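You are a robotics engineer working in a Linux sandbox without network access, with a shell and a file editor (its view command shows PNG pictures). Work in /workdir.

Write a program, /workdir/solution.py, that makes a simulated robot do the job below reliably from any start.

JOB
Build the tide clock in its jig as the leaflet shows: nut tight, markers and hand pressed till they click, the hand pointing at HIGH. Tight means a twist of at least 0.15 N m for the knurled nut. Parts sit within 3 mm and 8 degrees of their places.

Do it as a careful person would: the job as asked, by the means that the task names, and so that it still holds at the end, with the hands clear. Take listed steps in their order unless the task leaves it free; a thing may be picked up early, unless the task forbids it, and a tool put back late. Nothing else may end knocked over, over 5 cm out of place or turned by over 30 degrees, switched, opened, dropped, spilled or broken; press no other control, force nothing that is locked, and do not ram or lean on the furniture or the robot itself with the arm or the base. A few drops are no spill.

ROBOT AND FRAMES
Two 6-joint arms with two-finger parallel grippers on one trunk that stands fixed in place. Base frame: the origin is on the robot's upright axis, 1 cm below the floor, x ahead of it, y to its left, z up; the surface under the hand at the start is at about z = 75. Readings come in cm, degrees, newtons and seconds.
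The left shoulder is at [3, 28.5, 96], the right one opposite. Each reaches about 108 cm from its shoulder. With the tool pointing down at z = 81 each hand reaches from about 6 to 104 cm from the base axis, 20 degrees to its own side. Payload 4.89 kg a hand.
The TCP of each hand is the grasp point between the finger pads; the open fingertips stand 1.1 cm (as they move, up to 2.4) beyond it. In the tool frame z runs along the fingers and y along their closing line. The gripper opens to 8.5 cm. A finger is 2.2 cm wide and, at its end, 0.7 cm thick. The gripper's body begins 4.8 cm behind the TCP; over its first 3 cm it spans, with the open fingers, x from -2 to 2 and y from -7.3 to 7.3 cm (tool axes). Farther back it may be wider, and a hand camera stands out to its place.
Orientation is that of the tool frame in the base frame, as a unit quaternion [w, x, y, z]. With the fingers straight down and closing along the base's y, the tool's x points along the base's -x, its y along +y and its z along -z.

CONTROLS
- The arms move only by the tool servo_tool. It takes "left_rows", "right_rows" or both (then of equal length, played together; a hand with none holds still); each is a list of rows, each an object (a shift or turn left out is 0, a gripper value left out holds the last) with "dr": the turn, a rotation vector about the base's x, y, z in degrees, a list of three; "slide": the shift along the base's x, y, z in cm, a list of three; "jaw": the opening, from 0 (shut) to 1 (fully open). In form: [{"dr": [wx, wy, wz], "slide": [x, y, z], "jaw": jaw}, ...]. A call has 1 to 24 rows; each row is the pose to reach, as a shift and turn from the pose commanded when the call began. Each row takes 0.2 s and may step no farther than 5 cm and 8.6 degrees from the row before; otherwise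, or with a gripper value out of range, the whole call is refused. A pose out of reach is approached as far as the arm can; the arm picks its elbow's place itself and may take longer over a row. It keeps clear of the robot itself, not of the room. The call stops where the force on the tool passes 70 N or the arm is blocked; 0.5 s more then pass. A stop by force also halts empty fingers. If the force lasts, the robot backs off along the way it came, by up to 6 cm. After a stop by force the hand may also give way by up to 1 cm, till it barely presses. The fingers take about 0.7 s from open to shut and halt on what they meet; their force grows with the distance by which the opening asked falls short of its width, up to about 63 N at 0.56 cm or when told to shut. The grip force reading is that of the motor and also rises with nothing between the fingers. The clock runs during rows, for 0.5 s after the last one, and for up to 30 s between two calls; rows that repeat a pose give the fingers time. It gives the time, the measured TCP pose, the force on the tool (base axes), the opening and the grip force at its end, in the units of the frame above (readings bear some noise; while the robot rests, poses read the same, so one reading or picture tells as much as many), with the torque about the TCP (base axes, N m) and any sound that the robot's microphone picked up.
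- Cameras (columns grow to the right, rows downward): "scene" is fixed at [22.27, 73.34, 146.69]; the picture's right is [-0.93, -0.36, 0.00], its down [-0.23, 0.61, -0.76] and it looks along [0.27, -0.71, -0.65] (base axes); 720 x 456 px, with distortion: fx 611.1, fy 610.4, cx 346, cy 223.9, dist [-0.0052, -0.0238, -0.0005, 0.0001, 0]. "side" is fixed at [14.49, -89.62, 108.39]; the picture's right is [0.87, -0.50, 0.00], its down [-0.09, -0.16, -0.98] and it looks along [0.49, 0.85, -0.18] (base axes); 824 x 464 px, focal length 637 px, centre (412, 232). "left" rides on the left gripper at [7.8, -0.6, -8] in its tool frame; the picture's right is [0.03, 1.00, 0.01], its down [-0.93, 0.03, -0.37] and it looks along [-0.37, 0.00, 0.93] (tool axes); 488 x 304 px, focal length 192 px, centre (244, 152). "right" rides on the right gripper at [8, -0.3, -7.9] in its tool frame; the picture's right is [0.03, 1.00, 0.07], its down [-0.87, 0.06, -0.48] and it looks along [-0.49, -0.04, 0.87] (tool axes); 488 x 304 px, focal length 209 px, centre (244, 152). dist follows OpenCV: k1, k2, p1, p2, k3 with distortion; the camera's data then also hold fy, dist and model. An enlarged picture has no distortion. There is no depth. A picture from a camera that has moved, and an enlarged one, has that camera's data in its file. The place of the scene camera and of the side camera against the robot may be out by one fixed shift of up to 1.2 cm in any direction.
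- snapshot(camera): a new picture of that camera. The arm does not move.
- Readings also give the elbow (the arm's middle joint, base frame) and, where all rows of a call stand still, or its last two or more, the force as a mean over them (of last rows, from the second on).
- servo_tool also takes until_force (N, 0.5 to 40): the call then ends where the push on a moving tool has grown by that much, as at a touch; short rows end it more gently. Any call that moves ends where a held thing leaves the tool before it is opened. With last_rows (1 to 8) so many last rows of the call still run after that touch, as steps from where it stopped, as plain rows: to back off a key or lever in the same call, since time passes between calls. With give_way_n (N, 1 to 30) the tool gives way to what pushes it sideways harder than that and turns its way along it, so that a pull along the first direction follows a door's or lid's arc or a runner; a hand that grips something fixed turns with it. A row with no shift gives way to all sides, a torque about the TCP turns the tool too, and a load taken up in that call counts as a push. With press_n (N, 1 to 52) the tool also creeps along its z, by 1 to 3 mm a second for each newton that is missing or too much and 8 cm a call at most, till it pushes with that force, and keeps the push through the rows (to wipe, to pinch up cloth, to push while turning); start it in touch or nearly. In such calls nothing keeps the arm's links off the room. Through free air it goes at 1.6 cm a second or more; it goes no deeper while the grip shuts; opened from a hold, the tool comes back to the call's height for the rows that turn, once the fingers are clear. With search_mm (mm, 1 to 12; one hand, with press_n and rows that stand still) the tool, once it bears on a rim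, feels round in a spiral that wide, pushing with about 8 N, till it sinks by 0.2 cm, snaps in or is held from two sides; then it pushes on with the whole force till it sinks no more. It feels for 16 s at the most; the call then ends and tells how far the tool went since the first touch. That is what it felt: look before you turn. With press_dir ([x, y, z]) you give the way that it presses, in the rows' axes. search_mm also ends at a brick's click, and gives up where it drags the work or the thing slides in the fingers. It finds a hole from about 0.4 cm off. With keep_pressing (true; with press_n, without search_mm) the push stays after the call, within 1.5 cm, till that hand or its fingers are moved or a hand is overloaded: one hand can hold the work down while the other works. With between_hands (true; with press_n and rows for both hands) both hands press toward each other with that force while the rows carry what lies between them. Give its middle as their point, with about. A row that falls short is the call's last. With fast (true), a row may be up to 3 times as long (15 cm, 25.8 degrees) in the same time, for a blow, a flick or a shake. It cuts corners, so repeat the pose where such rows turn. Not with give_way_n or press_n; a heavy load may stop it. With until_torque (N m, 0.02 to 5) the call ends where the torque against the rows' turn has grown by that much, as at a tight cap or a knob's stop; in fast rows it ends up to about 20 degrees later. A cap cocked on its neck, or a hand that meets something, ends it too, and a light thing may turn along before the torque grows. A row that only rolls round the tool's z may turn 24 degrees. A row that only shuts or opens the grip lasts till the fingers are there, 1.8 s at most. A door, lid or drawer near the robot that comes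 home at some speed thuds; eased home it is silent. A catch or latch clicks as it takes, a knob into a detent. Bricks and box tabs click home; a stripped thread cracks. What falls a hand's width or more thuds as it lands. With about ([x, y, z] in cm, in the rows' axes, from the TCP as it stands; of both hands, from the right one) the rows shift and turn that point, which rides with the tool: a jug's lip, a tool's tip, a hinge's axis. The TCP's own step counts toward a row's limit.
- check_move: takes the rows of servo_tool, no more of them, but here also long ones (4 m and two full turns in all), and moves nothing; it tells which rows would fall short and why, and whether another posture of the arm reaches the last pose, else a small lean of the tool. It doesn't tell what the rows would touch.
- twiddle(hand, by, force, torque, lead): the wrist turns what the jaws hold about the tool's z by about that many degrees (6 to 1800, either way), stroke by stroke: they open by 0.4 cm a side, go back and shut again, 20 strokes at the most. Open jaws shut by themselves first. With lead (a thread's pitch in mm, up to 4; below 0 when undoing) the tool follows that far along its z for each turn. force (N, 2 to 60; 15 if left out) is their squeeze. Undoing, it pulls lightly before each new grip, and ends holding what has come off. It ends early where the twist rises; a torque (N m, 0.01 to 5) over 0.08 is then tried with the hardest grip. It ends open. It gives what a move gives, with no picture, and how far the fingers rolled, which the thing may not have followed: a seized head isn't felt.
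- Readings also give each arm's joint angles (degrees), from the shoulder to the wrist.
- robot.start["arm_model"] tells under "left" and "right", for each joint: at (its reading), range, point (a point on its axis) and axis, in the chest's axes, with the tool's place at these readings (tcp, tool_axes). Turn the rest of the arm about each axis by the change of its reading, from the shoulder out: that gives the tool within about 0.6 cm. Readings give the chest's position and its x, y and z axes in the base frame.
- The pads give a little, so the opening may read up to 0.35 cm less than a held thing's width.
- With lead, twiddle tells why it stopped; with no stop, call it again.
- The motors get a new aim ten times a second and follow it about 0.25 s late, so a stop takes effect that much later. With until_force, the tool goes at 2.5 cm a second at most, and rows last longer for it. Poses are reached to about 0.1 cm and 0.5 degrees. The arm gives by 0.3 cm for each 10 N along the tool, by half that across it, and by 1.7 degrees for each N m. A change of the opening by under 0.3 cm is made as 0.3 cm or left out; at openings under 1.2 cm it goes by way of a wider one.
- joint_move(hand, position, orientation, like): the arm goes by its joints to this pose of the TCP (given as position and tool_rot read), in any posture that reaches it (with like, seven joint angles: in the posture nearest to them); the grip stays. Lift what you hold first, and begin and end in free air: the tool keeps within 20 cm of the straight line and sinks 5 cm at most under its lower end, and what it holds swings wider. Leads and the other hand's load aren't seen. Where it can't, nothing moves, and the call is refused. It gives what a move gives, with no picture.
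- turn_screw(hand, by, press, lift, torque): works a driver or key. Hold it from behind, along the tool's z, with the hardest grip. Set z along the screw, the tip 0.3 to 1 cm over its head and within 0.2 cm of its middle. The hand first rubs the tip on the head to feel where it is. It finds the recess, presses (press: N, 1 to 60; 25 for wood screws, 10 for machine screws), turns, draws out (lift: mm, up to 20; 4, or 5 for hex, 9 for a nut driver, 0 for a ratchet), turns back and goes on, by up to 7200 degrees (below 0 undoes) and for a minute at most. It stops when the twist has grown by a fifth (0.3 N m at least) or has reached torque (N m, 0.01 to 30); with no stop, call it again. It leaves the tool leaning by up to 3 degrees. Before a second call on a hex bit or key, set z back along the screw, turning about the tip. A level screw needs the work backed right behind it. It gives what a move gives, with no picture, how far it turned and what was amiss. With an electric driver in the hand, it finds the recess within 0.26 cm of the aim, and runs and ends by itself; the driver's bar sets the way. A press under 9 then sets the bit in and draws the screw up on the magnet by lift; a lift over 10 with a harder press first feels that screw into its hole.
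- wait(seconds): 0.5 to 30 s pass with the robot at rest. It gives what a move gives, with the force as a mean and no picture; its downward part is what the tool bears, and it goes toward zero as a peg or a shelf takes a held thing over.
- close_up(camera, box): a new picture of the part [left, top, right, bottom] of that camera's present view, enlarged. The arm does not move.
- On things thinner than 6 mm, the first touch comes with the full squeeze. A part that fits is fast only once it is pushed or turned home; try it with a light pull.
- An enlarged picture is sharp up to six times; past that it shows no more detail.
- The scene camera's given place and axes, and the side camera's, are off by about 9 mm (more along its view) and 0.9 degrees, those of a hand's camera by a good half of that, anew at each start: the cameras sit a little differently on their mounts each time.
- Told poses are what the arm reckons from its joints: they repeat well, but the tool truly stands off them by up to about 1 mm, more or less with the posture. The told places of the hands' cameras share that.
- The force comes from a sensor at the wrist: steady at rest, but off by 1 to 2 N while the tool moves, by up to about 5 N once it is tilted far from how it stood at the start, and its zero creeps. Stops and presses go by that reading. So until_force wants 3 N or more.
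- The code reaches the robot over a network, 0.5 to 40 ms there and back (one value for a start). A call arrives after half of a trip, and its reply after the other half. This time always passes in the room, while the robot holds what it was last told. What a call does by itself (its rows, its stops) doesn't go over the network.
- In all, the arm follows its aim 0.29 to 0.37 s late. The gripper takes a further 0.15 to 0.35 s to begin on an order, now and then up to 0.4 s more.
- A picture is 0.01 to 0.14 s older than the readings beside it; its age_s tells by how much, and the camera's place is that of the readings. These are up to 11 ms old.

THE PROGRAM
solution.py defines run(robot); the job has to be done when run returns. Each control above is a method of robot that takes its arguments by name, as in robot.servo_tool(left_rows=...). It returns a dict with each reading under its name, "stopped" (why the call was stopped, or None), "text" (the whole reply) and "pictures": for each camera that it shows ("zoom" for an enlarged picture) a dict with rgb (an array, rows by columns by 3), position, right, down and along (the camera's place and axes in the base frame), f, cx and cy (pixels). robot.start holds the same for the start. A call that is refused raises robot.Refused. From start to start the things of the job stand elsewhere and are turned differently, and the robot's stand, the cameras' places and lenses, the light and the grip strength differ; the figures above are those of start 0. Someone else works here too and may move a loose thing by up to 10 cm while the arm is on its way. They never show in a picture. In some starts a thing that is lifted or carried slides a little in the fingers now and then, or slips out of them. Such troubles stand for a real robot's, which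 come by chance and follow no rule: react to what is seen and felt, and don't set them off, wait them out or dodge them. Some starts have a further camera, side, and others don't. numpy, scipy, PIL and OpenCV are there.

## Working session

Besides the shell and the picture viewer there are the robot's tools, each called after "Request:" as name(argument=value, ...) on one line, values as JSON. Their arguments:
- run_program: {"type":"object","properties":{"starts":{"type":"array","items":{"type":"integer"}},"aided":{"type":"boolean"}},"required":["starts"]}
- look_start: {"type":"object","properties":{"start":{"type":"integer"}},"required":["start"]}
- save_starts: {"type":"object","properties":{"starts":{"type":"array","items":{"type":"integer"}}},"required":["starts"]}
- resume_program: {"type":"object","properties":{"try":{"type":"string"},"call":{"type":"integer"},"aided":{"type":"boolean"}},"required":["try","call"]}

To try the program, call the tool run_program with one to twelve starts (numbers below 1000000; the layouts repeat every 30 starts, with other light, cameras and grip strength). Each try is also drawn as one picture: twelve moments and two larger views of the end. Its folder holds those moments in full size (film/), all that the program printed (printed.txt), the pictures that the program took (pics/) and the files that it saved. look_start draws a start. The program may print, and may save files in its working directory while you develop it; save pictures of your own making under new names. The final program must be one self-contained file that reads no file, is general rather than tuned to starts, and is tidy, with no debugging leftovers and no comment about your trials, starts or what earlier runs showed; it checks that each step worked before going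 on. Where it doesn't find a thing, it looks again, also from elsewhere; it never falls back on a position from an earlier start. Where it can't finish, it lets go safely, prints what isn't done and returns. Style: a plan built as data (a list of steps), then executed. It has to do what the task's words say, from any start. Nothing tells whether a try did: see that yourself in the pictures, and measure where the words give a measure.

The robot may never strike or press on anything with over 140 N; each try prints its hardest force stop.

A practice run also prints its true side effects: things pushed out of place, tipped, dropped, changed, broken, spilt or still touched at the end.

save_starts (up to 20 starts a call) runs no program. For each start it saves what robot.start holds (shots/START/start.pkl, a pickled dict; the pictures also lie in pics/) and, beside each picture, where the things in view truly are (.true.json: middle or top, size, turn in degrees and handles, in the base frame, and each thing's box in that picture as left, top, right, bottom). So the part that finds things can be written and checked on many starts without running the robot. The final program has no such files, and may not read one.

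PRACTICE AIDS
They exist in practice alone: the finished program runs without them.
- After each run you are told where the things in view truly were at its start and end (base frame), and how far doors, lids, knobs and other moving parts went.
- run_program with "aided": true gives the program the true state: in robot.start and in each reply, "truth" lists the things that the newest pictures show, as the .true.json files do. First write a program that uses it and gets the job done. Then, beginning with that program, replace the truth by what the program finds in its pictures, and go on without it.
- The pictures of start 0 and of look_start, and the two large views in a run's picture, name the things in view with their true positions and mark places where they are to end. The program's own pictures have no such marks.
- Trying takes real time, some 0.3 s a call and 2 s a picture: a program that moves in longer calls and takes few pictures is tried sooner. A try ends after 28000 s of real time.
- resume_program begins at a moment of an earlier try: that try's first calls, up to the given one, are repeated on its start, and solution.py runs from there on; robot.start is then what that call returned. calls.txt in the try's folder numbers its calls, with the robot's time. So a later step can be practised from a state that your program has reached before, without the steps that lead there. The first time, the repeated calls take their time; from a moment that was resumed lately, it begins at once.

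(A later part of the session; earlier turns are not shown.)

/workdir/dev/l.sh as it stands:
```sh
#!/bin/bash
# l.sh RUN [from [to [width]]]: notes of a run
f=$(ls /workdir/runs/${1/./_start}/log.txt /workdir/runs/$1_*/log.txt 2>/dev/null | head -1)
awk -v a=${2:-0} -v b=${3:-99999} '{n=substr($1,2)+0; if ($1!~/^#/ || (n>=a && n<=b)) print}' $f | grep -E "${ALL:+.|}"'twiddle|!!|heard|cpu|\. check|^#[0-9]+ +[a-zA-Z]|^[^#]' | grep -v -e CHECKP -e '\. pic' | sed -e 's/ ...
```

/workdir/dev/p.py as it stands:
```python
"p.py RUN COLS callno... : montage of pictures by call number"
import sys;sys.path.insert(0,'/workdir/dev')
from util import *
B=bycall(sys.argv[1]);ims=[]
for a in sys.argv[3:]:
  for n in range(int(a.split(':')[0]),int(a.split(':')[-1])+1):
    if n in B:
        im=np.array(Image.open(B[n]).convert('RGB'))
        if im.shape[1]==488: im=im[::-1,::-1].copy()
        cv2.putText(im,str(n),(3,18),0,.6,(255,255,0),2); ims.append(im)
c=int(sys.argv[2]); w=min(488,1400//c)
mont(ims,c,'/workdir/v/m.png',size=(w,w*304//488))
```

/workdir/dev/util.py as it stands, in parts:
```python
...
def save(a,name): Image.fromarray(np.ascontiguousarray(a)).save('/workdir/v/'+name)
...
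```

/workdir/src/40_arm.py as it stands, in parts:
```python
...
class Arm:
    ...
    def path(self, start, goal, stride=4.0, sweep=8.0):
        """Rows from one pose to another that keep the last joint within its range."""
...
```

Request:
run_program(starts=[94,95,96,97,98,99,100,101,102,103])

```text
start 94: the program ran to its end; ended at 1073 s after 681 calls; force stops 0; side effects: none; picture: runs/043_start94/film.png
truly, at the start (base frame, cm): clock movement middle [46.4, -4.8, 76.6], turned -8.0 degrees; tide dial middle [60.8, 15.0, 79.1], turned -41.0 degrees; dial washer middle [56.0, -22.7, 75.7], turned 17.0 degrees; sea glass marker middle [68.8, -32.0, 75.9], turned 138.0 degrees; sea glass marker middle [70.8, -22.5, 75.9], turned -167.0 degrees; sea glass marker middle [84.2, -27.9, 75.0], turned 138.0 degrees; sea glass marker middle [62.1, -43.4, 75.0], turned 36.0 degrees; sea glass marker middle [62.1, -25.0, 75.9], turned 42.0 degrees; sea glass marker middle [67.6, -27.8, 75.9], turned -10.0 degrees; sea glass marker middle [66.5, -23.7, 75.9], turned 158.0 degrees; sea glass marker middle [72.0, -26.6, 75.9], turned 77.0 degrees; sea glass marker middle [65.5, -12.0, 75.0], turned -83.0 degrees; sea glass marker middle [61.0, -20.8, 75.9], turned 165.0 degrees; sea glass marker middle [58.3, -32.3, 75.4], turned 48.0 degrees; sea glass marker middle [69.6, -18.3, 75.9], turned 152.0 degrees; knurled nut middle [47.6, -24.1, 74.6], turned 17.0 degrees
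truly, at the end (base frame, cm): clock movement middle [61.8, -0.3, 77.7], turned -87.0 degrees; tide dial middle [60.6, -0.4, 77.5], turned -86.0 degrees; dial washer middle [60.6, -0.4, 78.2], turned 47.0 degrees; sea glass marker middle [67.4, 0.0, 78.3], turned -174.0 degrees; sea glass marker middle [57.6, -6.4, 78.3], turned -132.0 degrees; sea glass marker middle [55.0, -4.1, 78.3], turned -26.0 degrees; sea glass marker middle [60.2, 6.3, 78.3], turned -170.0 degrees; sea glass marker middle [66.7, -3.4, 78.3], turned 106.0 degrees; sea glass marker middle [64.4, -6.0, 78.3], turned 24.0 degrees; sea glass marker middle [53.9, -0.8, 78.3], turned -138.0 degrees; sea glass marker middle [56.9, 5.2, 78.3], turned 110.0 degrees; sea glass marker middle [66.3, 3.3, 78.3], turned -177.0 degrees; sea glass marker middle [61.1, -7.1, 78.3], turned -146.0 degrees; sea glass marker middle [63.6, 5.6, 78.3], turned -101.0 degrees; sea glass marker middle [54.6, 2.6, 78.3], turned -160.0 degrees; knurled nut middle [60.7, -0.4, 78.7], turned -94.0 degrees
DONE

start 95: the program ran to its end; ended at 1031 s after 623 calls; force stops 0; side effects: none; picture: runs/043_start95/film.png
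truly, at the start (base frame, cm): clock movement middle [35.0, 14.9, 77.3], turned -20.0 degrees; tide dial middle [49.6, 14.7, 79.7], turned -86.0 degrees; dial washer middle [37.9, -24.5, 76.3], turned 165.0 degrees; sea glass marker middle [42.0, -38.3, 76.6], turned 35.0 degrees; sea glass marker middle [47.3, -34.3, 76.6], turned 70.0 degrees; sea glass marker middle [60.7, -38.1, 75.6], turned 113.0 degrees; sea glass marker middle [43.5, -24.7, 76.6], turned -21.0 degrees; sea glass marker middle [47.8, -29.8, 76.6], turned -124.0 degrees; sea glass marker middle [58.6, -16.6, 75.8], turned 5.0 degrees; sea glass marker middle [43.0, -29.2, 76.6], turned 174.0 degrees; sea glass marker middle [61.2, -34.0, 75.6], turned -54.0 degrees; sea glass marker middle [45.8, -20.2, 75.6], turned -110.0 degrees; sea glass marker middle [52.5, -30.3, 76.6], turned 154.0 degrees; sea glass marker middle [42.5, -33.8, 76.6], turned -8.0 degrees; sea glass marker middle [51.1, -46.1, 75.6], turned -172.0 degrees; knurled nut middle [30.5, -21.5, 75.2], turned -12.0 degrees
truly, at the end (base frame, cm): clock movement middle [48.0, -8.0, 78.5], turned -93.0 degrees; tide dial middle [46.8, -7.9, 78.3], turned -92.0 degrees; dial washer middle [46.8, -7.9, 79.0], turned -170.0 degrees; sea glass marker middle [53.9, -8.2, 79.1], turned 104.0 degrees; sea glass marker middle [52.8, -11.7, 79.1], turned 158.0 degrees; sea glass marker middle [40.4, -11.2, 79.1], turned -32.0 degrees; sea glass marker middle [46.5, -15.1, 79.1], turned -37.0 degrees; sea glass marker middle [50.1, -14.3, 79.1], turned -96.0 degrees; sea glass marker middle [42.9, -13.9, 79.1], turned 13.0 degrees; sea glass marker middle [39.6, -7.6, 79.1], turned 172.0 degrees; sea glass marker middle [43.5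, -1.5, 79.1], turned -136.0 degrees; sea glass marker middle [53.1, -4.6, 79.1], turned -152.0 degrees; sea glass marker middle [47.1, -0.7, 79.1], turned -178.0 degrees; sea glass marker middle [40.7, -4.1, 79.1], turned 50.0 degrees; sea glass marker middle [50.6, -1.9, 79.1], turned 42.0 degrees; knurled nut middle [46.8, -7.9, 79.6], turned -133.0 degrees
DONE

start 96: the program ran to its end; ended at 1005 s after 631 calls; force stops 0; side effects: none; picture: runs/043_start96/film.png
truly, at the start (base frame, cm): clock movement middle [35.3, 21.2, 77.5], turned -67.0 degrees; tide dial middle [51.5, 19.8, 79.8], turned 88.0 degrees; dial washer middle [42.2, -24.6, 76.5], turned -161.0 degrees; sea glass marker middle [54.6, -31.3, 76.8], turned -123.0 degrees; sea glass marker middle [38.6, -5.0, 75.8], turned 82.0 degrees; sea glass marker middle [57.6, -45.1, 75.8], turned -5.0 degrees; sea glass marker middle [50.7, -36.9, 76.8], turned -68.0 degrees; sea glass marker middle [52.6, -22.0, 76.8], turned -164.0 degrees; sea glass marker middle [57.5, -21.0, 76.8], turned -82.0 degrees; sea glass marker middle [53.6, -26.6, 76.8], turned 178.0 degrees; sea glass marker middle [59.4, -30.3, 76.8], turned 177.0 degrees; sea glass marker middle [49.7, -32.3, 76.8], turned 48.0 degrees; sea glass marker middle [65.3, -24.7, 75.8], turned -30.0 degrees; sea glass marker middle [48.8, -27.7, 76.8], turned 78.0 degrees; sea glass marker middle [52.6, -42.5, 75.8], turned -102.0 degrees; knurled nut middle [32.5, -12.8, 75.4], turned -154.0 degrees
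truly, at the end (base frame, cm): clock movement middle [52.8, -4.7, 78.8], turned -90.0 degrees; tide dial middle [51.5, -4.7, 78.5], turned -89.0 degrees; dial washer middle [51.5, -4.7, 79.3], turned -132.0 degrees; sea glass marker middle [58.9, -4.6, 79.4], turned -76.0 degrees; sea glass marker middle [47.9, -11.1, 79.4], turned -84.0 degrees; sea glass marker middle [45.2, -8.5, 79.4], turned 103.0 degrees; sea glass marker middle [51.6, -12.1, 79.4], turned -22.0 degrees; sea glass marker middle [58.0, -8.3, 79.4], turned -133.0 degrees; sea glass marker middle [55.3, -11.0, 79.4], turned -82.0 degrees; sea glass marker middle [44.1, -4.8, 79.4], turned -121.0 degrees; sea glass marker middle [55.1, 1.8, 79.4], turned -167.0 degrees; sea glass marker middle [47.7, 1.7, 79.4], turned 79.0 degrees; sea glass marker middle [51.4, 2.7, 79.4], turned 62.0 degrees; sea glass marker middle [45.1, -1.1, 79.4], turned 154.0 degrees; sea glass marker middle [57.9, -0.9, 79.4], turned 136.0 degrees; knurled nut middle [51.5, -4.7, 79.9], turned 108.0 degrees
DONE

start 97: the program ran to its end; ended at 983 s after 611 calls; force stops 0; side effects: none; picture: runs/043_start97/film.png
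truly, at the start (base frame, cm): clock movement middle [39.1, 25.0, 76.1], turned 143.0 degrees; tide dial middle [58.5, 32.5, 78.4], turned -82.0 degrees; dial washer middle [49.2, -8.7, 75.1], turned -8.0 degrees; sea glass marker middle [60.9, -16.2, 75.4], turned 132.0 degrees; sea glass marker middle [61.5, -20.8, 75.4], turned -4.0 degrees; sea glass marker middle [71.1, -26.7, 74.4], turned 140.0 degrees; sea glass marker middle [59.7, -6.9, 75.4], turned -10.0 degrees; sea glass marker middle [56.7, -21.5, 75.4], turned 138.0 degrees; sea glass marker middle [72.2, 5.5, 74.4], turned 47.0 degrees; sea glass marker middle [54.9, -7.5, 75.4], turned 70.0 degrees; sea glass marker middle [73.6, -12.2, 74.4], turned 176.0 degrees; sea glass marker middle [60.3, -11.5, 75.4], turned 79.0 degrees; sea glass marker middle [68.9, -11.5, 74.4], turned 64.0 degrees; sea glass marker middle [56.1, -16.8, 75.4], turned -51.0 degrees; sea glass marker middle [55.5, -12.2, 75.4], turned 1.0 degrees; knurled nut middle [48.0, -12.0, 74.4], turned 48.0 degrees
truly, at the end (base frame, cm): clock movement middle [59.7, 10.7, 77.3], turned -86.0 degrees; tide dial middle [58.4, 10.5, 77.1], turned -86.0 degrees; dial washer middle [58.4, 10.6, 77.8], turned 9.0 degrees; sea glass marker middle [65.7, 11.1, 77.9], turned 121.0 degrees; sea glass marker middle [62.5, 4.5, 77.9], turned 16.0 degrees; sea glass marker middle [55.2, 3.9, 77.9], turned 124.0 degrees; sea glass marker middle [58.9, 3.2, 77.9], turned -20.0 degrees; sea glass marker middle [65.0, 7.3, 77.9], turned 143.0 degrees; sea glass marker middle [52.3, 6.4, 77.9], turned -159.0 degrees; sea glass marker middle [51.1, 10.0, 77.9], turned 59.0 degrees; sea glass marker middle [64.5, 14.7, 77.9], turned -85.0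 degrees; sea glass marker middle [61.6, 17.1, 77.9], turned 84.0 degrees; sea glass marker middle [57.8, 17.9, 77.9], turned -160.0 degrees; sea glass marker middle [54.3, 16.6, 77.9], turned -39.0 degrees; sea glass marker middle [51.8, 13.7, 77.9], turned 6.0 degrees; knurled nut middle [58.4, 10.6, 78.4], turned -92.0 degrees
DONE

start 98: the program ran to its end; ended at 1198 s after 748 calls; force stops 1, the hardest at 70 N; side effects: none; picture: runs/043_start98/film.png
truly, at the start (base frame, cm): clock movement middle [37.4, 5.8, 75.8], turned 124.0 degrees; tide dial middle [53.6, 13.6, 78.4], turned -90.0 degrees; dial washer middle [45.7, -24.1, 74.8], turned -11.0 degrees; sea glass marker middle [56.3, -27.7, 75.1], turned -58.0 degrees; sea glass marker middle [51.6, -28.0, 75.1], turned -80.0 degrees; sea glass marker middle [52.1, -37.1, 75.1], turned 55.0 degrees; sea glass marker middle [56.9, -36.9, 75.1], turned -149.0 degrees; sea glass marker middle [73.6, -34.2, 74.2], turned -160.0 degrees; sea glass marker middle [56.1, -23.1, 75.1], turned 7.0 degrees; sea glass marker middle [56.6, -32.3, 75.1], turned 163.0 degrees; sea glass marker middle [51.8, -32.6, 75.1], turned 46.0 degrees; sea glass marker middle [63.8, -19.0, 74.2], turned 150.0 degrees; sea glass marker middle [68.8, -32.3, 74.2], turned 149.0 degrees; sea glass marker middle [45.5, -17.7, 74.4], turned -97.0 degrees; sea glass marker middle [69.7, -40.1, 74.2], turned 6.0 degrees; knurled nut middle [46.6, -27.4, 74.2], turned 49.0 degrees
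truly, at the end (base frame, cm): clock movement middle [55.8, -6.0, 77.1], turned -92.0 degrees; tide dial middle [54.5, -5.9, 76.8], turned -92.0 degrees; dial washer middle [54.5, -5.9, 77.5], turned 58.0 degrees; sea glass marker middle [61.7, -6.2, 77.6], turned 0.0 degrees; sea glass marker middle [60.6, -9.7, 77.6], turned 9.0 degrees; sea glass marker middle [57.9, -12.2, 77.6], turned 130.0 degrees; sea glass marker middle [54.2, -13.1, 77.6], turned -105.0 degrees; sea glass marker middle [48.1, -9.3, 77.6], turned 148.0 degrees; sea glass marker middle [50.7, -12.0, 77.6], turned 5.0 degrees; sea glass marker middle [47.3, -5.6, 77.6], turned -169.0 degrees; sea glass marker middle [48.4, -2.1, 77.6], turned 89.0 degrees; sea glass marker middle [51.1, 0.5, 77.6], turned -151.0 degrees; sea glass marker middle [54.8, 1.3, 77.6], turned -136.0 degrees; sea glass marker middle [60.8, -2.5, 77.6], turned -151.0 degrees; sea glass marker middle [58.3, 0.2, 77.6], turned -60.0 degrees; knurled nut middle [54.5, -5.9, 78.1], turned -134.0 degrees
set the movement into the jig: the movement is no longer where it was
press the aqua marker in at 8 o'clock: the fingers met something beside the aqua marker
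press the aqua marker in at 11 o'clock: the aqua marker was not gripped
DONE

start 99: the program ran to its end; ended at 1098 s after 690 calls; force stops 0; side effects: none; picture: runs/043_start99/film.png
truly, at the start (base frame, cm): clock movement middle [37.7, 16.9, 75.6], turned -130.0 degrees; tide dial middle [57.7, 18.2, 78.1], turned 21.0 degrees; dial washer middle [46.6, -14.3, 74.6], turned 174.0 degrees; sea glass marker middle [50.2, -20.2, 74.9], turned -10.0 degrees; sea glass marker middle [48.5, -24.4, 74.9], turned -135.0 degrees; sea glass marker middle [51.9, -39.5, 74.0], turned -71.0 degrees; sea glass marker middle [61.6, -34.9, 74.0], turned 101.0 degrees; sea glass marker middle [69.5, -30.4, 74.0], turned -96.0 degrees; sea glass marker middle [51.8, -16.1, 74.9], turned -72.0 degrees; sea glass marker middle [54.5, -21.9, 74.9], turned -131.0 degrees; sea glass marker middle [58.8, -23.6, 74.9], turned -174.0 degrees; sea glass marker middle [52.9, -26.1, 74.9], turned -60.0 degrees; sea glass marker middle [56.1, -17.8, 74.9], turned -127.0 degrees; sea glass marker middle [60.5, -19.5, 74.9], turned 82.0 degrees; sea glass marker middle [66.1, -37.9, 74.0], turned -111.0 degrees; knurled nut middle [44.1, -23.7, 74.0], turned -90.0 degrees
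truly, at the end (base frame, cm): clock movement middle [55.8, 0.9, 76.8], turned -95.0 degrees; tide dial middle [54.6, 1.0, 76.5], turned -95.0 degrees; dial washer middle [54.5, 1.1, 77.3], turned -178.0 degrees; sea glass marker middle [61.5, 0.5, 77.3], turned -15.0 degrees; sea glass marker middle [60.3, -2.9, 77.3], turned -94.0 degrees; sea glass marker middle [50.6, -4.7, 77.3], turned -155.0 degrees; sea glass marker middle [55.1, 8.0, 77.3], turned 161.0 degrees; sea glass marker middle [48.2, -1.9, 77.3], turned 145.0 degrees; sea glass marker middle [57.5, -5.3, 77.3], turned -61.0 degrees; sea glass marker middle [47.6, 1.6, 77.3], turned -105.0 degrees; sea glass marker middle [51.6, 7.4, 77.3], turned -164.0 degrees; sea glass marker middle [48.8, 5.0, 77.3], turned -19.0 degrees; sea glass marker middle [54.0, -5.9, 77.3], turned -116.0 degrees; sea glass marker middle [58.5, 6.8, 77.3], turned 63.0 degrees; sea glass marker middle [60.9, 4.0, 77.3], turned -35.0 degrees; knurled nut middle [54.6, 1.0, 77.8], turned -138.0 degrees
DONE

start 100: the program ran to its end; ended at 1051 s after 677 calls; force stops 0; side effects: none; picture: runs/043_start100/film.png
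truly, at the start (base frame, cm): clock movement middle [47.0, 24.9, 76.5], turned -167.0 degrees; tide dial middle [65.1, 28.1, 79.0], turned -172.0 degrees; dial washer middle [49.6, -12.0, 75.6], turned -150.0 degrees; sea glass marker middle [56.7, -19.4, 75.9], turned 69.0 degrees; sea glass marker middle [55.0, -10.6, 75.9], turned 70.0 degrees; sea glass marker middle [57.9, -34.4, 74.9], turned -24.0 degrees; sea glass marker middle [49.9, -31.0, 74.9], turned -39.0 degrees; sea glass marker middle [60.5, -14.1, 75.9], turned -114.0 degrees; sea glass marker middle [61.3, -18.5, 75.9], turned -148.0 degrees; sea glass marker middle [64.2, -8.8, 75.9], turned -93.0 degrees; sea glass marker middle [79.2, -21.3, 74.9], turned 110.0 degrees; sea glass marker middle [59.6, -9.7, 75.9], turned -22.0 degrees; sea glass marker middle [73.4, -20.7, 74.9], turned 71.0 degrees; sea glass marker middle [55.9, -15.0, 75.9], turned 168.0 degrees; sea glass marker middle [73.6, -25.2, 74.9], turned 158.0 degrees; knurled nut middle [52.4, -17.1, 74.9], turned -156.0 degrees
truly, at the end (base frame, cm): clock movement middle [61.9, 8.0, 77.8], turned -93.0 degrees; tide dial middle [60.7, 8.0, 77.5], turned -93.0 degrees; dial washer middle [60.7, 8.0, 78.2], turned -140.0 degrees; sea glass marker middle [67.8, 7.6, 78.3], turned 126.0 degrees; sea glass marker middle [66.6, 4.1, 78.3], turned 67.0 degrees; sea glass marker middle [54.4, 4.8, 78.3], turned -48.0 degrees; sea glass marker middle [60.3, 0.9, 78.3], turned -153.0 degrees; sea glass marker middle [63.9, 1.7, 78.3], turned -147.0 degrees; sea glass marker middle [56.9, 2.1, 78.3], turned -152.0 degrees; sea glass marker middle [53.7, 8.4, 78.3], turned -66.0 degrees; sea glass marker middle [67.0, 11.2,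 78.3], turned -107.0 degrees; sea glass marker middle [57.5, 14.3, 78.3], turned -11.0 degrees; sea glass marker middle [61.1, 15.0, 78.3], turned 133.0 degrees; sea glass marker middle [54.8, 11.8, 78.3], turned -165.0 degrees; sea glass marker middle [64.6, 13.9, 78.3], turned -19.0 degrees; knurled nut middle [60.7, 8.0, 78.8], turned -7.0 degrees
DONE

start 101: the program ran to its end; ended at 1095 s after 676 calls; force stops 0; side effects: none; picture: runs/043_start101/film.png
truly, at the start (base frame, cm): clock movement middle [37.2, 15.6, 77.5], turned 14.0 degrees; tide dial middle [47.4, 36.1, 80.0], turned -172.0 degrees; dial washer middle [45.6, -2.8, 76.5], turned 170.0 degrees; sea glass marker middle [55.6, -1.3, 76.8], turned -167.0 degrees; sea glass marker middle [60.8, -5.2, 76.8], turned 47.0 degrees; sea glass marker middle [67.4, -10.5, 75.9], turned 54.0 degrees; sea glass marker middle [52.5, -15.1, 76.8], turned 73.0 degrees; sea glass marker middle [61.3, -9.6, 76.8], turned -34.0 degrees; sea glass marker middle [56.1, -5.7, 76.8], turned 66.0 degrees; sea glass marker middle [52.0, -10.7, 76.8], turned -47.0 degrees; sea glass marker middle [56.6, -10.2, 76.8], turned -161.0 degrees; sea glass marker middle [67.8, 5.0, 75.9], turned -93.0 degrees; sea glass marker middle [51.5, -6.2, 76.8], turned -84.0 degrees; sea glass marker middle [44.2, 1.8, 75.8], turned 69.0 degrees; sea glass marker middle [74.5, -13.6, 75.9], turned 7.0 degrees; knurled nut middle [46.2, -8.5, 75.9], turned 105.0 degrees
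truly, at the end (base frame, cm): clock movement middle [55.2, 17.2, 78.7], turned -84.0 degrees; tide dial middle [54.0, 17.1, 78.4], turned -84.0 degrees; dial washer middle [54.0, 17.1, 79.2], turned 176.0 degrees; sea glass marker middle [60.9, 17.9, 79.2], turned -176.0 degrees; sea glass marker middle [58.1, 11.5, 79.2], turned 38.0 degrees; sea glass marker middle [48.3, 13.0, 79.2], turned -39.0 degrees; sea glass marker middle [53.2, 24.1, 79.2], turned 110.0 degrees; sea glass marker middle [51.1, 10.7, 79.2], turned -26.0 degrees; sea glass marker middle [60.4, 14.3, 79.2], turned 72.0 degrees; sea glass marker middle [47.0, 16.4, 79.2], turned -41.0 degrees; sea glass marker middle [47.6, 19.9, 79.2], turned -110.0 degrees; sea glass marker middle [49.8, 22.8, 79.2], turned -166.0 degrees; sea glass marker middle [54.7, 10.2, 79.2], turned -93.0 degrees; sea glass marker middle [56.8, 23.5, 79.2], turned 141.0 degrees; sea glass marker middle [59.6, 21.3, 79.2], turned 143.0 degrees; knurled nut middle [53.9, 17.1, 79.7], turned 160.0 degrees
press the aqua marker in at 10 o'clock: the fingers met something beside the aqua marker
press the aqua marker in at 10 o'clock: the fingers met something beside the aqua marker
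DONE

start 102: the program ran to its end; ended at 1187 s after 739 calls; force stops 0; side effects: none; picture: runs/043_start102/film.png
truly, at the start (base frame, cm): clock movement middle [31.6, 5.8, 76.5], turned -93.0 degrees; tide dial middle [44.3, 36.5, 79.1], turned -8.0 degrees; dial washer middle [47.3, -12.6, 75.6], turned -180.0 degrees; sea glass marker middle [55.2, -21.9, 75.9], turned -155.0 degrees; sea glass marker middle [47.4, -7.4, 75.0], turned 147.0 degrees; sea glass marker middle [70.8, -28.9, 75.0], turned 42.0 degrees; sea glass marker middle [56.5, -13.8, 75.9], turned -131.0 degrees; sea glass marker middle [54.5, -26.0, 75.9], turned 93.0 degrees; sea glass marker middle [65.2, -10.0, 75.0], turned 104.0 degrees; sea glass marker middle [50.3, -25.3, 75.9], turned -166.0 degrees; sea glass marker middle [75.1, -19.6, 75.0], turned 152.0 degrees; sea glass marker middle [51.6, -17.2, 75.9], turned -6.0 degrees; sea glass marker middle [65.4, -17.7, 75.0], turned -150.0 degrees; sea glass marker middle [50.9, -21.2, 75.9], turned -10.0 degrees; sea glass marker middle [55.9, -17.9, 75.9], turned -180.0 degrees; knurled nut middle [40.2, -18.9, 74.7], turned -81.0 degrees
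truly, at the end (base frame, cm): clock movement middle [51.3, 5.3, 77.6], turned -85.0 degrees; tide dial middle [50.2, 5.2, 77.4], turned -84.0 degrees; dial washer middle [50.2, 5.2, 78.1], turned -161.0 degrees; sea glass marker middle [56.6, 5.8, 78.1], turned -164.0 degrees; sea glass marker middle [47.6, -0.7, 78.1], turned -159.0 degrees; sea glass marker middle [45.0, 1.4, 78.1], turned 160.0 degrees; sea glass marker middle [50.8, -1.2, 78.1], turned -154.0 degrees; sea glass marker middle [56.1, 2.5, 78.1], turned 160.0 degrees; sea glass marker middle [54.0, -0.1, 78.1], turned 133.0 degrees; sea glass marker middle [43.8, 4.5, 78.1], turned -159.0 degrees; sea glass marker middle [55.5, 8.9, 78.1], turned -144.0 degrees; sea glass marker middle [46.5, 10.4, 78.1], turned 15.0 degrees; sea glass marker middle [49.6, 11.6, 78.1], turned -99.0 degrees; sea glass marker middle [44.3, 7.8, 78.1], turned 11.0 degrees; sea glass marker middle [52.9, 11.0, 78.1], turned 171.0 degrees; knurled nut middle [50.2, 5.2, 78.6], turned 35.0 degrees
DONE

start 103: the program ran to its end; ended at 1156 s after 743 calls; force stops 0; side effects: none; picture: runs/043_start103/film.png
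truly, at the start (base frame, cm): clock movement middle [31.7, -4.4, 76.3], turned -84.0 degrees; tide dial middle [36.1, 32.7, 78.9], turned -74.0 degrees; dial washer middle [42.1, -10.2, 75.4], turned -165.0 degrees; sea glass marker middle [55.5, -19.8, 75.6], turned -178.0 degrees; sea glass marker middle [44.2, -5.9, 74.7], turned -171.0 degrees; sea glass marker middle [55.0, -24.1, 75.6], turned -65.0 degrees; sea glass marker middle [56.6, -33.4, 74.7], turned -8.0 degrees; sea glass marker middle [51.0, -19.3, 75.6], turned -39.0 degrees; sea glass marker middle [66.2, -11.5, 74.7], turned -83.0 degrees; sea glass marker middle [47.0, -14.6, 75.6], turned -12.0 degrees; sea glass marker middle [51.5, -15.0, 75.6], turned -4.0 degrees; sea glass marker middle [51.9, -10.8, 75.6], turned 19.0 degrees; sea glass marker middle [63.4, -17.2, 74.7], turned -145.0 degrees; sea glass marker middle [46.5, -18.8, 75.6], turned -62.0 degrees; sea glass marker middle [53.2, -29.2, 74.7], turned 77.0 degrees; knurled nut middle [34.6, -13.0, 74.4], turned 104.0 degrees
truly, at the end (base frame, cm): clock movement middle [48.9, 8.1, 77.5], turned -86.0 degrees; tide dial middle [47.7, 8.1, 77.2], turned -85.0 degrees; dial washer middle [47.7, 8.1, 77.9], turned -157.0 degrees; sea glass marker middle [54.4, 8.7, 78.0], turned -173.0 degrees; sea glass marker middle [44.8, 2.0, 78.0], turned -94.0 degrees; sea glass marker middle [51.6, 2.5, 78.0], turned -31.0 degrees; sea glass marker middle [47.1, 14.8, 78.0], turned -25.0 degrees; sea glass marker middle [53.8, 5.2, 78.0], turned -5.0 degrees; sea glass marker middle [42.2, 4.2, 78.0], turned 65.0 degrees; sea glass marker middle [41.0, 7.5, 78.0], turned -7.0 degrees; sea glass marker middle [43.9, 13.6, 78.0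], turned -15.0 degrees; sea glass marker middle [50.6, 14.2, 78.0], turned 9.0 degrees; sea glass marker middle [48.3, 1.4, 78.0], turned 20.0 degrees; sea glass marker middle [41.6, 11.0, 78.0], turned -12.0 degrees; sea glass marker middle [53.3, 11.9, 78.0], turned 95.0 degrees; knurled nut middle [47.7, 8.0, 78.5], turned -17.0 degrees
DONE
```

```bash
cd /workdir; grep -n "stopped" runs/043_start98/log.txt | grep -v FORCE | cut -c1-330; grep -n "SETBACK" runs/043_start98/log.txt runs/043_start101/log.txt | cut -c1-200; cat > dev/ends.py <<'EOF'
import sys,glob,os
from PIL import Image, ImageDraw
ims=[]
for r in sys.argv[1:]:
    for d in sorted(glob.glob(f'/workdir/runs/{r}_start*'),key=lambda s:int(s.split('start')[-1])):
        f=sorted(glob.glob(d+'/pics/*.png'),key=lambda s:int(os.path.basename(s).split('_')[0]))[-1]
        im=Image.open(f).convert('RGB');w,h=im.size;im=im.crop(((w-int(h*1.2))//2,0,(w+int(h*1.2))//2,h)).resize((384,320))
        ImageDraw.Draw(im).text((4,4),d.split('/')[-1],fill='yellow');ims.append(im)
c=4;M=Image.new('RGB',(384*c,320*((len(ims)+c-1)//c)))
for i,im in enumerate(ims): M.paste(im,(384*(i%c),320*(i//c)))
M.save('/workdir/v/ends.png')
EOF
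python dev/ends.py 043
```

```text
273:#244   . t455.0 twiddle {'hand': 'right', 'by': 1800, 'force': 20, 'torque': 0.25, 'lead': 1.0} R[54.59 -5.98 80.46] F[ 0.2 -0.5 -0.1] T[0.08 0.02 0.02] w3.46 g0.0 {'stopped': 'the twist at the wrist rose to the torque asked for', 'fingers rolled': 978.0, 'strokes': 8}
753:#649 !!  . t1052.2   R[ 46.   -18.95  77.37] F[-1.1 -0.1  5. ] T[ 0.12 -0.09 -0.06] w1.25 g0.1 {'stopped': 'stopped in row 1 (right hand): the force on the tool passed its limit at 70 N (the readings are from after the stop)', 'stops so far': '1, the hardest at 70 N'}
runs/043_start98/log.txt:54:#60 SETBACK set the movement into the jig Setback('the movement is no longer where it was') fit_movement bring fetch take
runs/043_start98/log.txt:642:#551 SETBACK press the aqua marker in at 8 o'clock Setback('the fingers met something beside the aqua marker') fit_marker set_in bring fetch take
runs/043_start98/log.txt:755:#649 SETBACK press the aqua marker in at 11 o'clock Setback('the aqua marker was not gripped') fit_marker set_in bring fetch take
runs/043_start101/log.txt:641:#546 SETBACK press the aqua marker in at 10 o'clock Setback('the fingers met something beside the aqua marker') fit_marker set_in bring fetch take
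runs/043_start101/log.txt:652:#558 SETBACK press the aqua marker in at 10 o'clock Setback('the fingers met something beside the aqua marker') fit_marker set_in bring fetch take
```

View /workdir/v/ends.png

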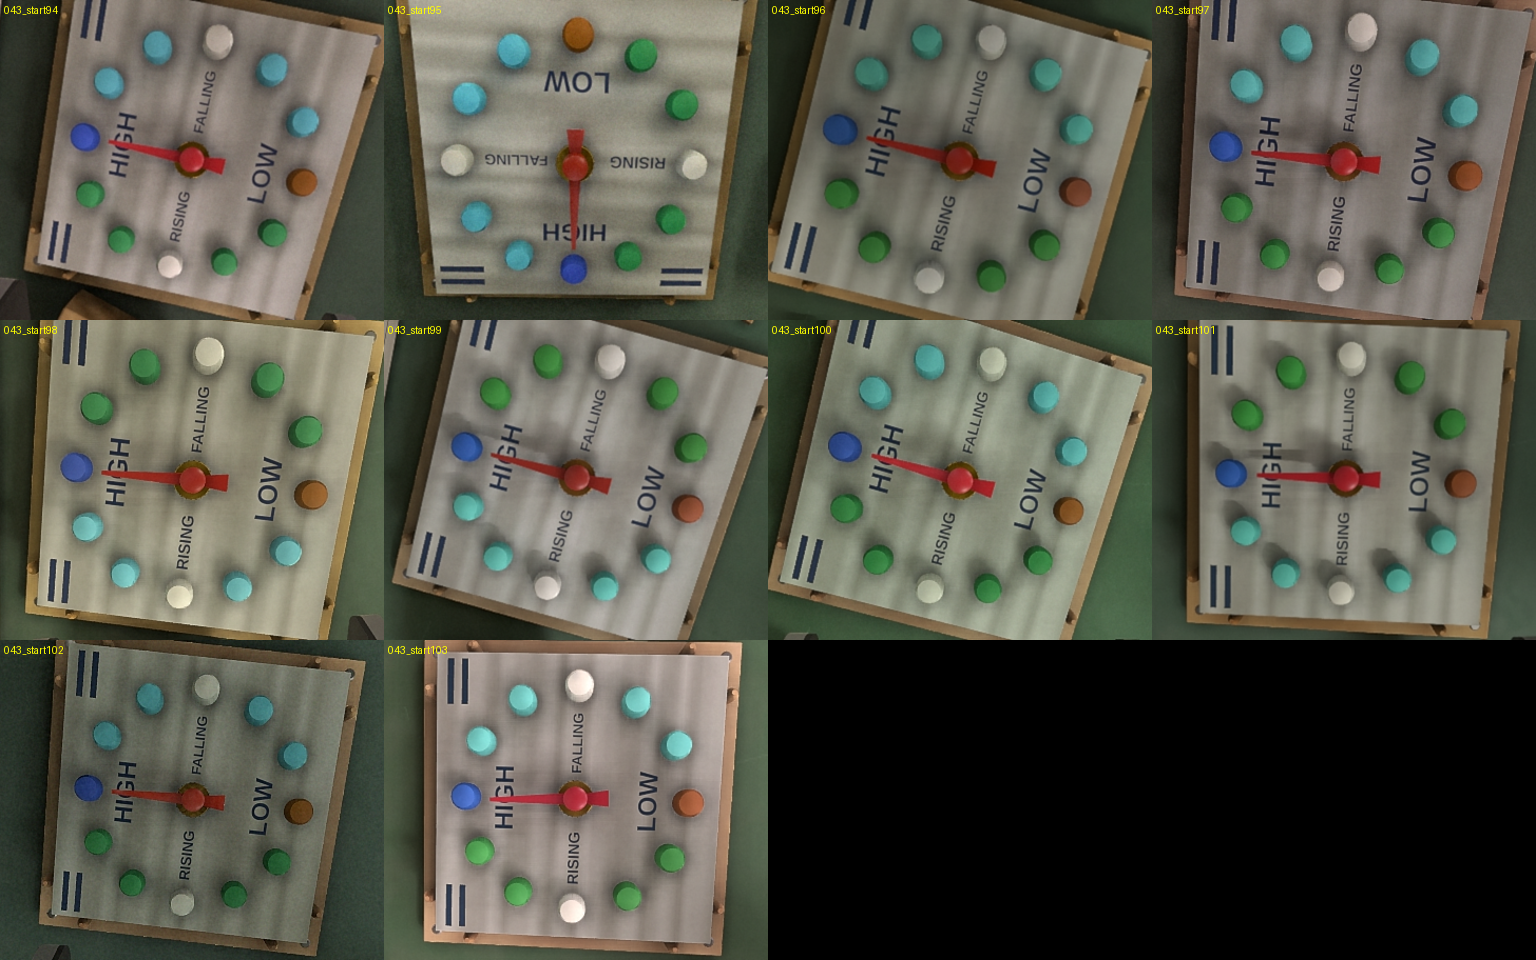

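```bash
cd /workdir; ALL=1 dev/l.sh 043.98 636 680 210; python dev/p.py 043.98 3 638:662
```

```text
#636 . t1029.3 R[58.32 0.21 84.22] F[-0.9 -0.5 -0.7] T[ 0.05 -0.16 -0.02] w0.0 g31.6 
#636 STEP press the aqua marker in at 11 o'clock
#638 . t1034.5 R[ 47.27 -18.97 83.6 ] F[-1.1 -0.2 -0.5] T[ 0.01 -0.16 0. ] w8.51 g0.1 
#641 . t1038.7 R[ 44.95 -15.89 83.57] F[-1. -0.6 -0.1] T[ 0.05 -0.16 -0.02] w8.51 g0.1 
#642 made out marker <[ 45.66 -17.56 74.67] axis-128 tilt121.9> 0.985 [-0.5 0.13]
#644 . t1045.4 R[ 45.86 -18.91 79.44] F[-0.8 0.2 0.3] T[-0.05 -0.11 -0.03] w3.53 g0.1 
#645 . t1046.3 R[ 45.86 -18.91 79.44] F[-0.7 0. 0.2] T[-0.02 -0.1 -0.01] w3.53 g0.0 
#645 take aqua marker <[ 45.66 -17.56 74.67] axis-128 tilt121.9> right <[ 45.93 -18.87 76.48] axis112 tilt165.0> 0.698 3.495 False 0.000
#646 stands aqua marker [ 0.01 -0.04 0. ] 0.863
#647 . t1049.6 {'until_force': 4} R[ 45.92 -18.88 76.65] F[-0.6 0.1 1. ] T[-0.07 -0.09 0. ] w3.53 g0.2 {'stopped': 'stopped in row 13 (right hand): FORCE'}
#648 . t1050.7 R[ 45.91 -18.88 76.76] F[-0.6 -0.2 0.1] T[ 0. -0.08 0. ] w3.53 g0.0 
#649 !! . t1052.2 R[ 46. -18.95 77.37] F[-1.1 -0.1 5. ] T[ 0.12 -0.09 -0.06] w1.25 g0.1 {'stopped': 'stopped in row 1 (right hand): the force on the tool passed its limit at 70 N (the readings are from after th
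#649 gripped 1.250 1.774
#649 SETBACK press the aqua marker in at 11 o'clock Setback('the aqua marker was not gripped') fit_marker set_in bring fetch take
#650 !! . t1053.7 R[ 46. -18.98 77.41] F[-1.2 -0.1 -0.2] T[-0.01 -0.18 -0.07] w1.82 g0.0 {'stops so far': '1, the hardest at 70 N'}
#651 !! . t1055.6 R[ 45.94 -19.02 81.37] F[-0.7 -0.3 -0.7] T[ 0.05 -0.1 -0.04] w1.82 g0.0 {'stops so far': '1, the hardest at 70 N'}
#653 !! . t1057.6 R[ 46.97 -19.49 83.47] F[-1.1 -0.5 -0.5] T[ 0.07 -0.19 -0.02] w8.51 g0.0 {'stops so far': '1, the hardest at 70 N'}
#656 !! . t1062.2 R[ 45.02 -15.83 83.49] F[-0.5 -0.5 0.2] T[ 0.05 -0.06 -0.02] w8.51 g0.0 {'stops so far': '1, the hardest at 70 N'}
#657 made out marker <[ 44.71 -17.42 74.75] axis-93 tilt127.4> 0.936 [-0.5 0.12]
#659 !! . t1068.0 R[ 44.62 -18.66 79.86] F[0.1 0.2 0.3] T[-0.05 0.05 0.02] w2.85 g0.0 {'stops so far': '1, the hardest at 70 N'}
#660 !! . t1069.9 R[ 44.54 -19.3 79.02] F[0.2 0.1 0.4] T[-0.04 0.05 0.02] w2.85 g0.0 {'stops so far': '1, the hardest at 70 N'}
#660 take aqua marker <[ 44.71 -17.42 74.75] axis-93 tilt127.4> right <[ 44.6 -19.36 76.06] axis87 tilt135.0> -2.975 2.874 True 0.000
#661 stands aqua marker [-0. -0.08 0. ] 0.863
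#662 !! . t1073.2 {'until_force': 4} R[ 44.61 -19.37 76.07] F[ 0.6 -0.1 0.6] T[-0.03 0.1 0.06] w2.85 g0.0 {'stops so far': '1, the hardest at 70 N'}
#663 !! . t1074.7 R[ 44.61 -19.37 76.08] F[ 0.3 -0.3 0.6] T[-0.01 0.07 0.05] w1.75 g18.5 {'stops so far': '1, the hardest at 70 N'}
#663 gripped 1.750 1.774
#664 !! . t1076.9 R[ 44.61 -19.35 79.26] F[ 0.6 0.2 -0.1] T[-0.01 0.08 0.07] w1.75 g18.5 {'stops so far': '1, the hardest at 70 N'}
#666 !! . t1082.8 R[ 37.57 -15.63 81.09] F[-0.6 -0.4 -0.1] T[ 0.05 -0.08 -0.03] w1.75 g18.6 {'stops so far': '1, the hardest at 70 N'}
#667 !! . t1084.7 R[ 36.22 -14.91 78.91] F[-1.2 -0.6 0.6] T[ 0.07 -0.17 0.01] w1.75 g18.4 {'stops so far': '1, the hardest at 70 N'}
#667 lay down aqua marker <[ 36.24 -15.5 74.12] axis90 tilt86.3>
#668 !! . t1087.6 {'until_force': 4} R[ 36.24 -14.9 76.51] F[-1. -0.2 0.6] T[ 0.04 -0.17 0.01] w1.75 g18.4 {'stopped': 'stopped in row 12 (right hand): FORCE', 'stops so far': '1, the hardest at 70 N'}
#669 !! . t1088.7 R[ 36.24 -14.9 76.51] F[-1.2 -0.4 0. ] T[ 0.04 -0.17 0.01] w1.71 g18.7 {'stops so far': '1, the hardest at 70 N'}
#670 !! . t1090.0 R[ 36.24 -14.9 76.51] F[-1.1 -0.5 0. ] T[ 0.03 -0.15 0.01] w2.62 g0.0 {'stops so far': '1, the hardest at 70 N'}
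#671 !! . t1091.9 R[ 36.25 -14.91 79.71] F[-1. -0.5 -0.3] T[ 0.03 -0.14 -0.02] w2.62 g0.0 {'stops so far': '1, the hardest at 70 N'}
#673 !! . t1095.7 R[ 38.3 -15.79 83.5 ] F[-0.9 0.2 -0.2] T[-0.06 -0.14 -0.02] w8.51 g0.0 {'stops so far': '1, the hardest at 70 N'}
#676 !! . t1099.9 R[ 35.97 -12.67 83.53] F[-0.7 -0.4 -0.1] T[ 0.05 -0.11 -0.03] w8.51 g0.1 {'stops so far': '1, the hardest at 70 N'}
#677 made out marker <[ 36.57 -15.39 74.29] axis90 tilt90.0> 0.979 [-0.5 0.14]
#680 !! . t1103.3 R[ 36.54 -13.13 78.57] F[-1.5 -2. -0.4] T[ 0.06 -0.11 0.18] w2.89 g0.0 {'stops so far': '1, the hardest at 70 N'}
#680 take aqua marker <[ 36.57 -15.39 74.29] axis90 tilt90.0> right <[ 36.56 -13.17 75.6 ] axis-90 tilt120.0> 6.379 2.874 True 0.000
```

View /workdir/v/m.png

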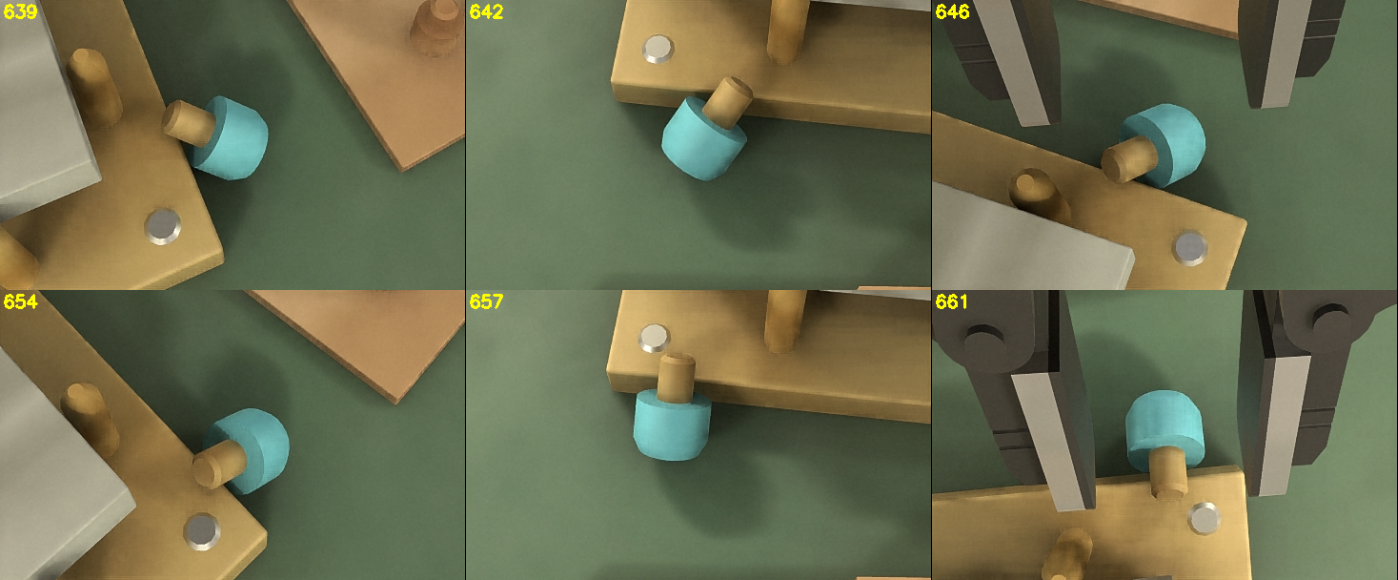

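```bash
cd /workdir; for f in runs/0*/log.txt; do h=$(grep -o "'stops so far': '[^']*'" $f | tail -1); [ -n "$h" ] && echo $f $h; done; dev/l.sh 043.101 538 580 200; ALL=1 dev/l.sh 043.101 545 547 200;  ALL=1 dev/l.sh 043.101 557 559 200; dev/l.sh 043.98 540 570 200;  ALL=1 dev/l.sh 043.98 550 552 200; python dev/p.py 043.101 3 536:572
```

```text
runs/029_start67/log.txt 'stops so far': '1, the hardest at 86 N'
runs/030_start67/log.txt 'stops so far': '1, the hardest at 70 N'
runs/032_start64/log.txt 'stops so far': '1, the hardest at 70 N'
runs/036_start78/log.txt 'stops so far': '3, the hardest at 72 N'
runs/043_start98/log.txt 'stops so far': '1, the hardest at 70 N'
#541 made out marker <[44.02 1.94 75.83] axis-21 tilt90.0> 0.965 [-0.72 -0.02]
#544 take aqua marker <[44.02 1.94 75.83] axis-21 tilt90.0> right <[46.02 1.18 77.33] axis159 tilt128.0> 13.406 2.828 True 0.000
#545 stands aqua marker [ 0. -0.01 0. ] 1.000
#546 SETBACK press the aqua marker in at 10 o'clock Setback('the fingers met something beside the aqua marker') fit_marker set_in bring fetch take
#554 made out marker <[44.03 1.95 75.85] axis-21 tilt90.0> 0.991 [-0.72 -0.02]
#557 take aqua marker <[44.03 1.95 75.85] axis-21 tilt90.0> right <[45.64 1.34 77.65] axis159 tilt150.0> 16.877 2.828 True 0.000
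#558 SETBACK press the aqua marker in at 10 o'clock Setback('the fingers met something beside the aqua marker') fit_marker set_in bring fetch take
#567 made out marker <[44.05 1.94 75.84] axis-21 tilt90.0> 0.983 [-0.72 -0.02]
#570 take aqua marker <[44.05 1.94 75.84] axis-21 tilt90.0> right <[46.04 1.18 77.34] axis159 tilt128.0> 43.187 2.828 True 30.000
#571 stands aqua marker [-0.03 -0.02 0. ] 1.000
#573 gripped 1.680 1.728
#577 bring aqua marker <[57.65 22.41 81.18] axis126 tilt141.9>
#578 regauge aqua marker [0. 0.01 0. ] 1.000 0.828
#578 seat [ 0. -0.01 -0.01] 0.406
#545 stands aqua marker [ 0. -0.01 0. ] 1.000
#546 . t901.5 {'until_force': 4} R[46.02 1.21 77.67] F[ 1.6 0.1 -2. ] T[0.12 0.44 0.1 ] w2.81 g0.1 {'stopped': 'stopped in row 13 (right hand): FORCE'}
#546 SETBACK press the aqua marker in at 10 o'clock Setback('the fingers met something beside the aqua marker') fit_marker set_in bring fetch take
#547 . t902.8 R[46.01 1.21 77.68] F[ 1.8 0.3 -1.9] T[0.06 0.43 0.15] w3.41 g0.0 
#557 . t914.7 R[45.67 1.34 80.64] F[ 0.6 0.5 -1.4] T[-0.02 0.18 0.07] w2.83 g0.1 
#557 take aqua marker <[44.03 1.95 75.85] axis-21 tilt90.0> right <[45.64 1.34 77.65] axis159 tilt150.0> 16.877 2.828 True 0.000
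#558 . t917.8 {'until_force': 4} R[45.58 1.34 77.99] F[ 0.6 -0.2 -0.7] T[0.06 0.14 0.03] w2.83 g0.1 {'stopped': 'stopped in row 13 (right hand): FORCE'}
#558 SETBACK press the aqua marker in at 10 o'clock Setback('the fingers met something beside the aqua marker') fit_marker set_in bring fetch take
#559 . t919.1 R[45.58 1.34 77.99] F[ 0.7 -0.2 -0.8] T[0.07 0.14 0.03] w3.43 g0.0 
#540 pressed -0.079
#541 STEP press the aqua marker in at 8 o'clock
#547 made out marker <[ 63.66 -18.91 74.34] axis-29 tilt90.0> 0.992 [-0.49 0.12]
#549 take aqua marker <[ 63.66 -18.91 74.34] axis-29 tilt90.0> right <[ 63.52 -19.64 76.35] yaw-119.4 tilt180.0> 1.773 3.552 False 0.000
#550 stands aqua marker [-0.04 -0.01 0. ] 1.000
#551 SETBACK press the aqua marker in at 8 o'clock Setback('the fingers met something beside the aqua marker') fit_marker set_in bring fetch take
#559 made out marker <[ 63.65 -18.93 74.38] axis-30 tilt90.0> 1.000 [-0.49 0.12]
#561 take aqua marker <[ 63.65 -18.93 74.38] axis-30 tilt90.0> right <[ 63.75 -19.47 76.51] axis75 tilt165.0> -2.179 3.636 False 0.000
#562 stands aqua marker [-0. -0.08 0. ] 0.967
#564 gripped 1.710 1.774
#567 lay down aqua marker <[ 36.24 -15.5 74.12] axis-74 tilt85.9>
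#550 stands aqua marker [-0.04 -0.01 0. ] 1.000
#551 . t893.2 {'until_force': 4} R[ 63.49 -19.62 76.86] F[-0.3 -0.3 1. ] T[ 0.07 -0.04 -0.01] w3.61 g0.2 {'stopped': 'stopped in row 12 (right hand): FORCE'}
#551 SETBACK press the aqua marker in at 8 o'clock Setback('the fingers met something beside the aqua marker') fit_marker set_in bring fetch take
#552 . t894.3 R[ 63.49 -19.62 76.86] F[-0.2 -0.2 0.5] T[ 0.02 -0.02 0. ] w4.22 g0.1 
```

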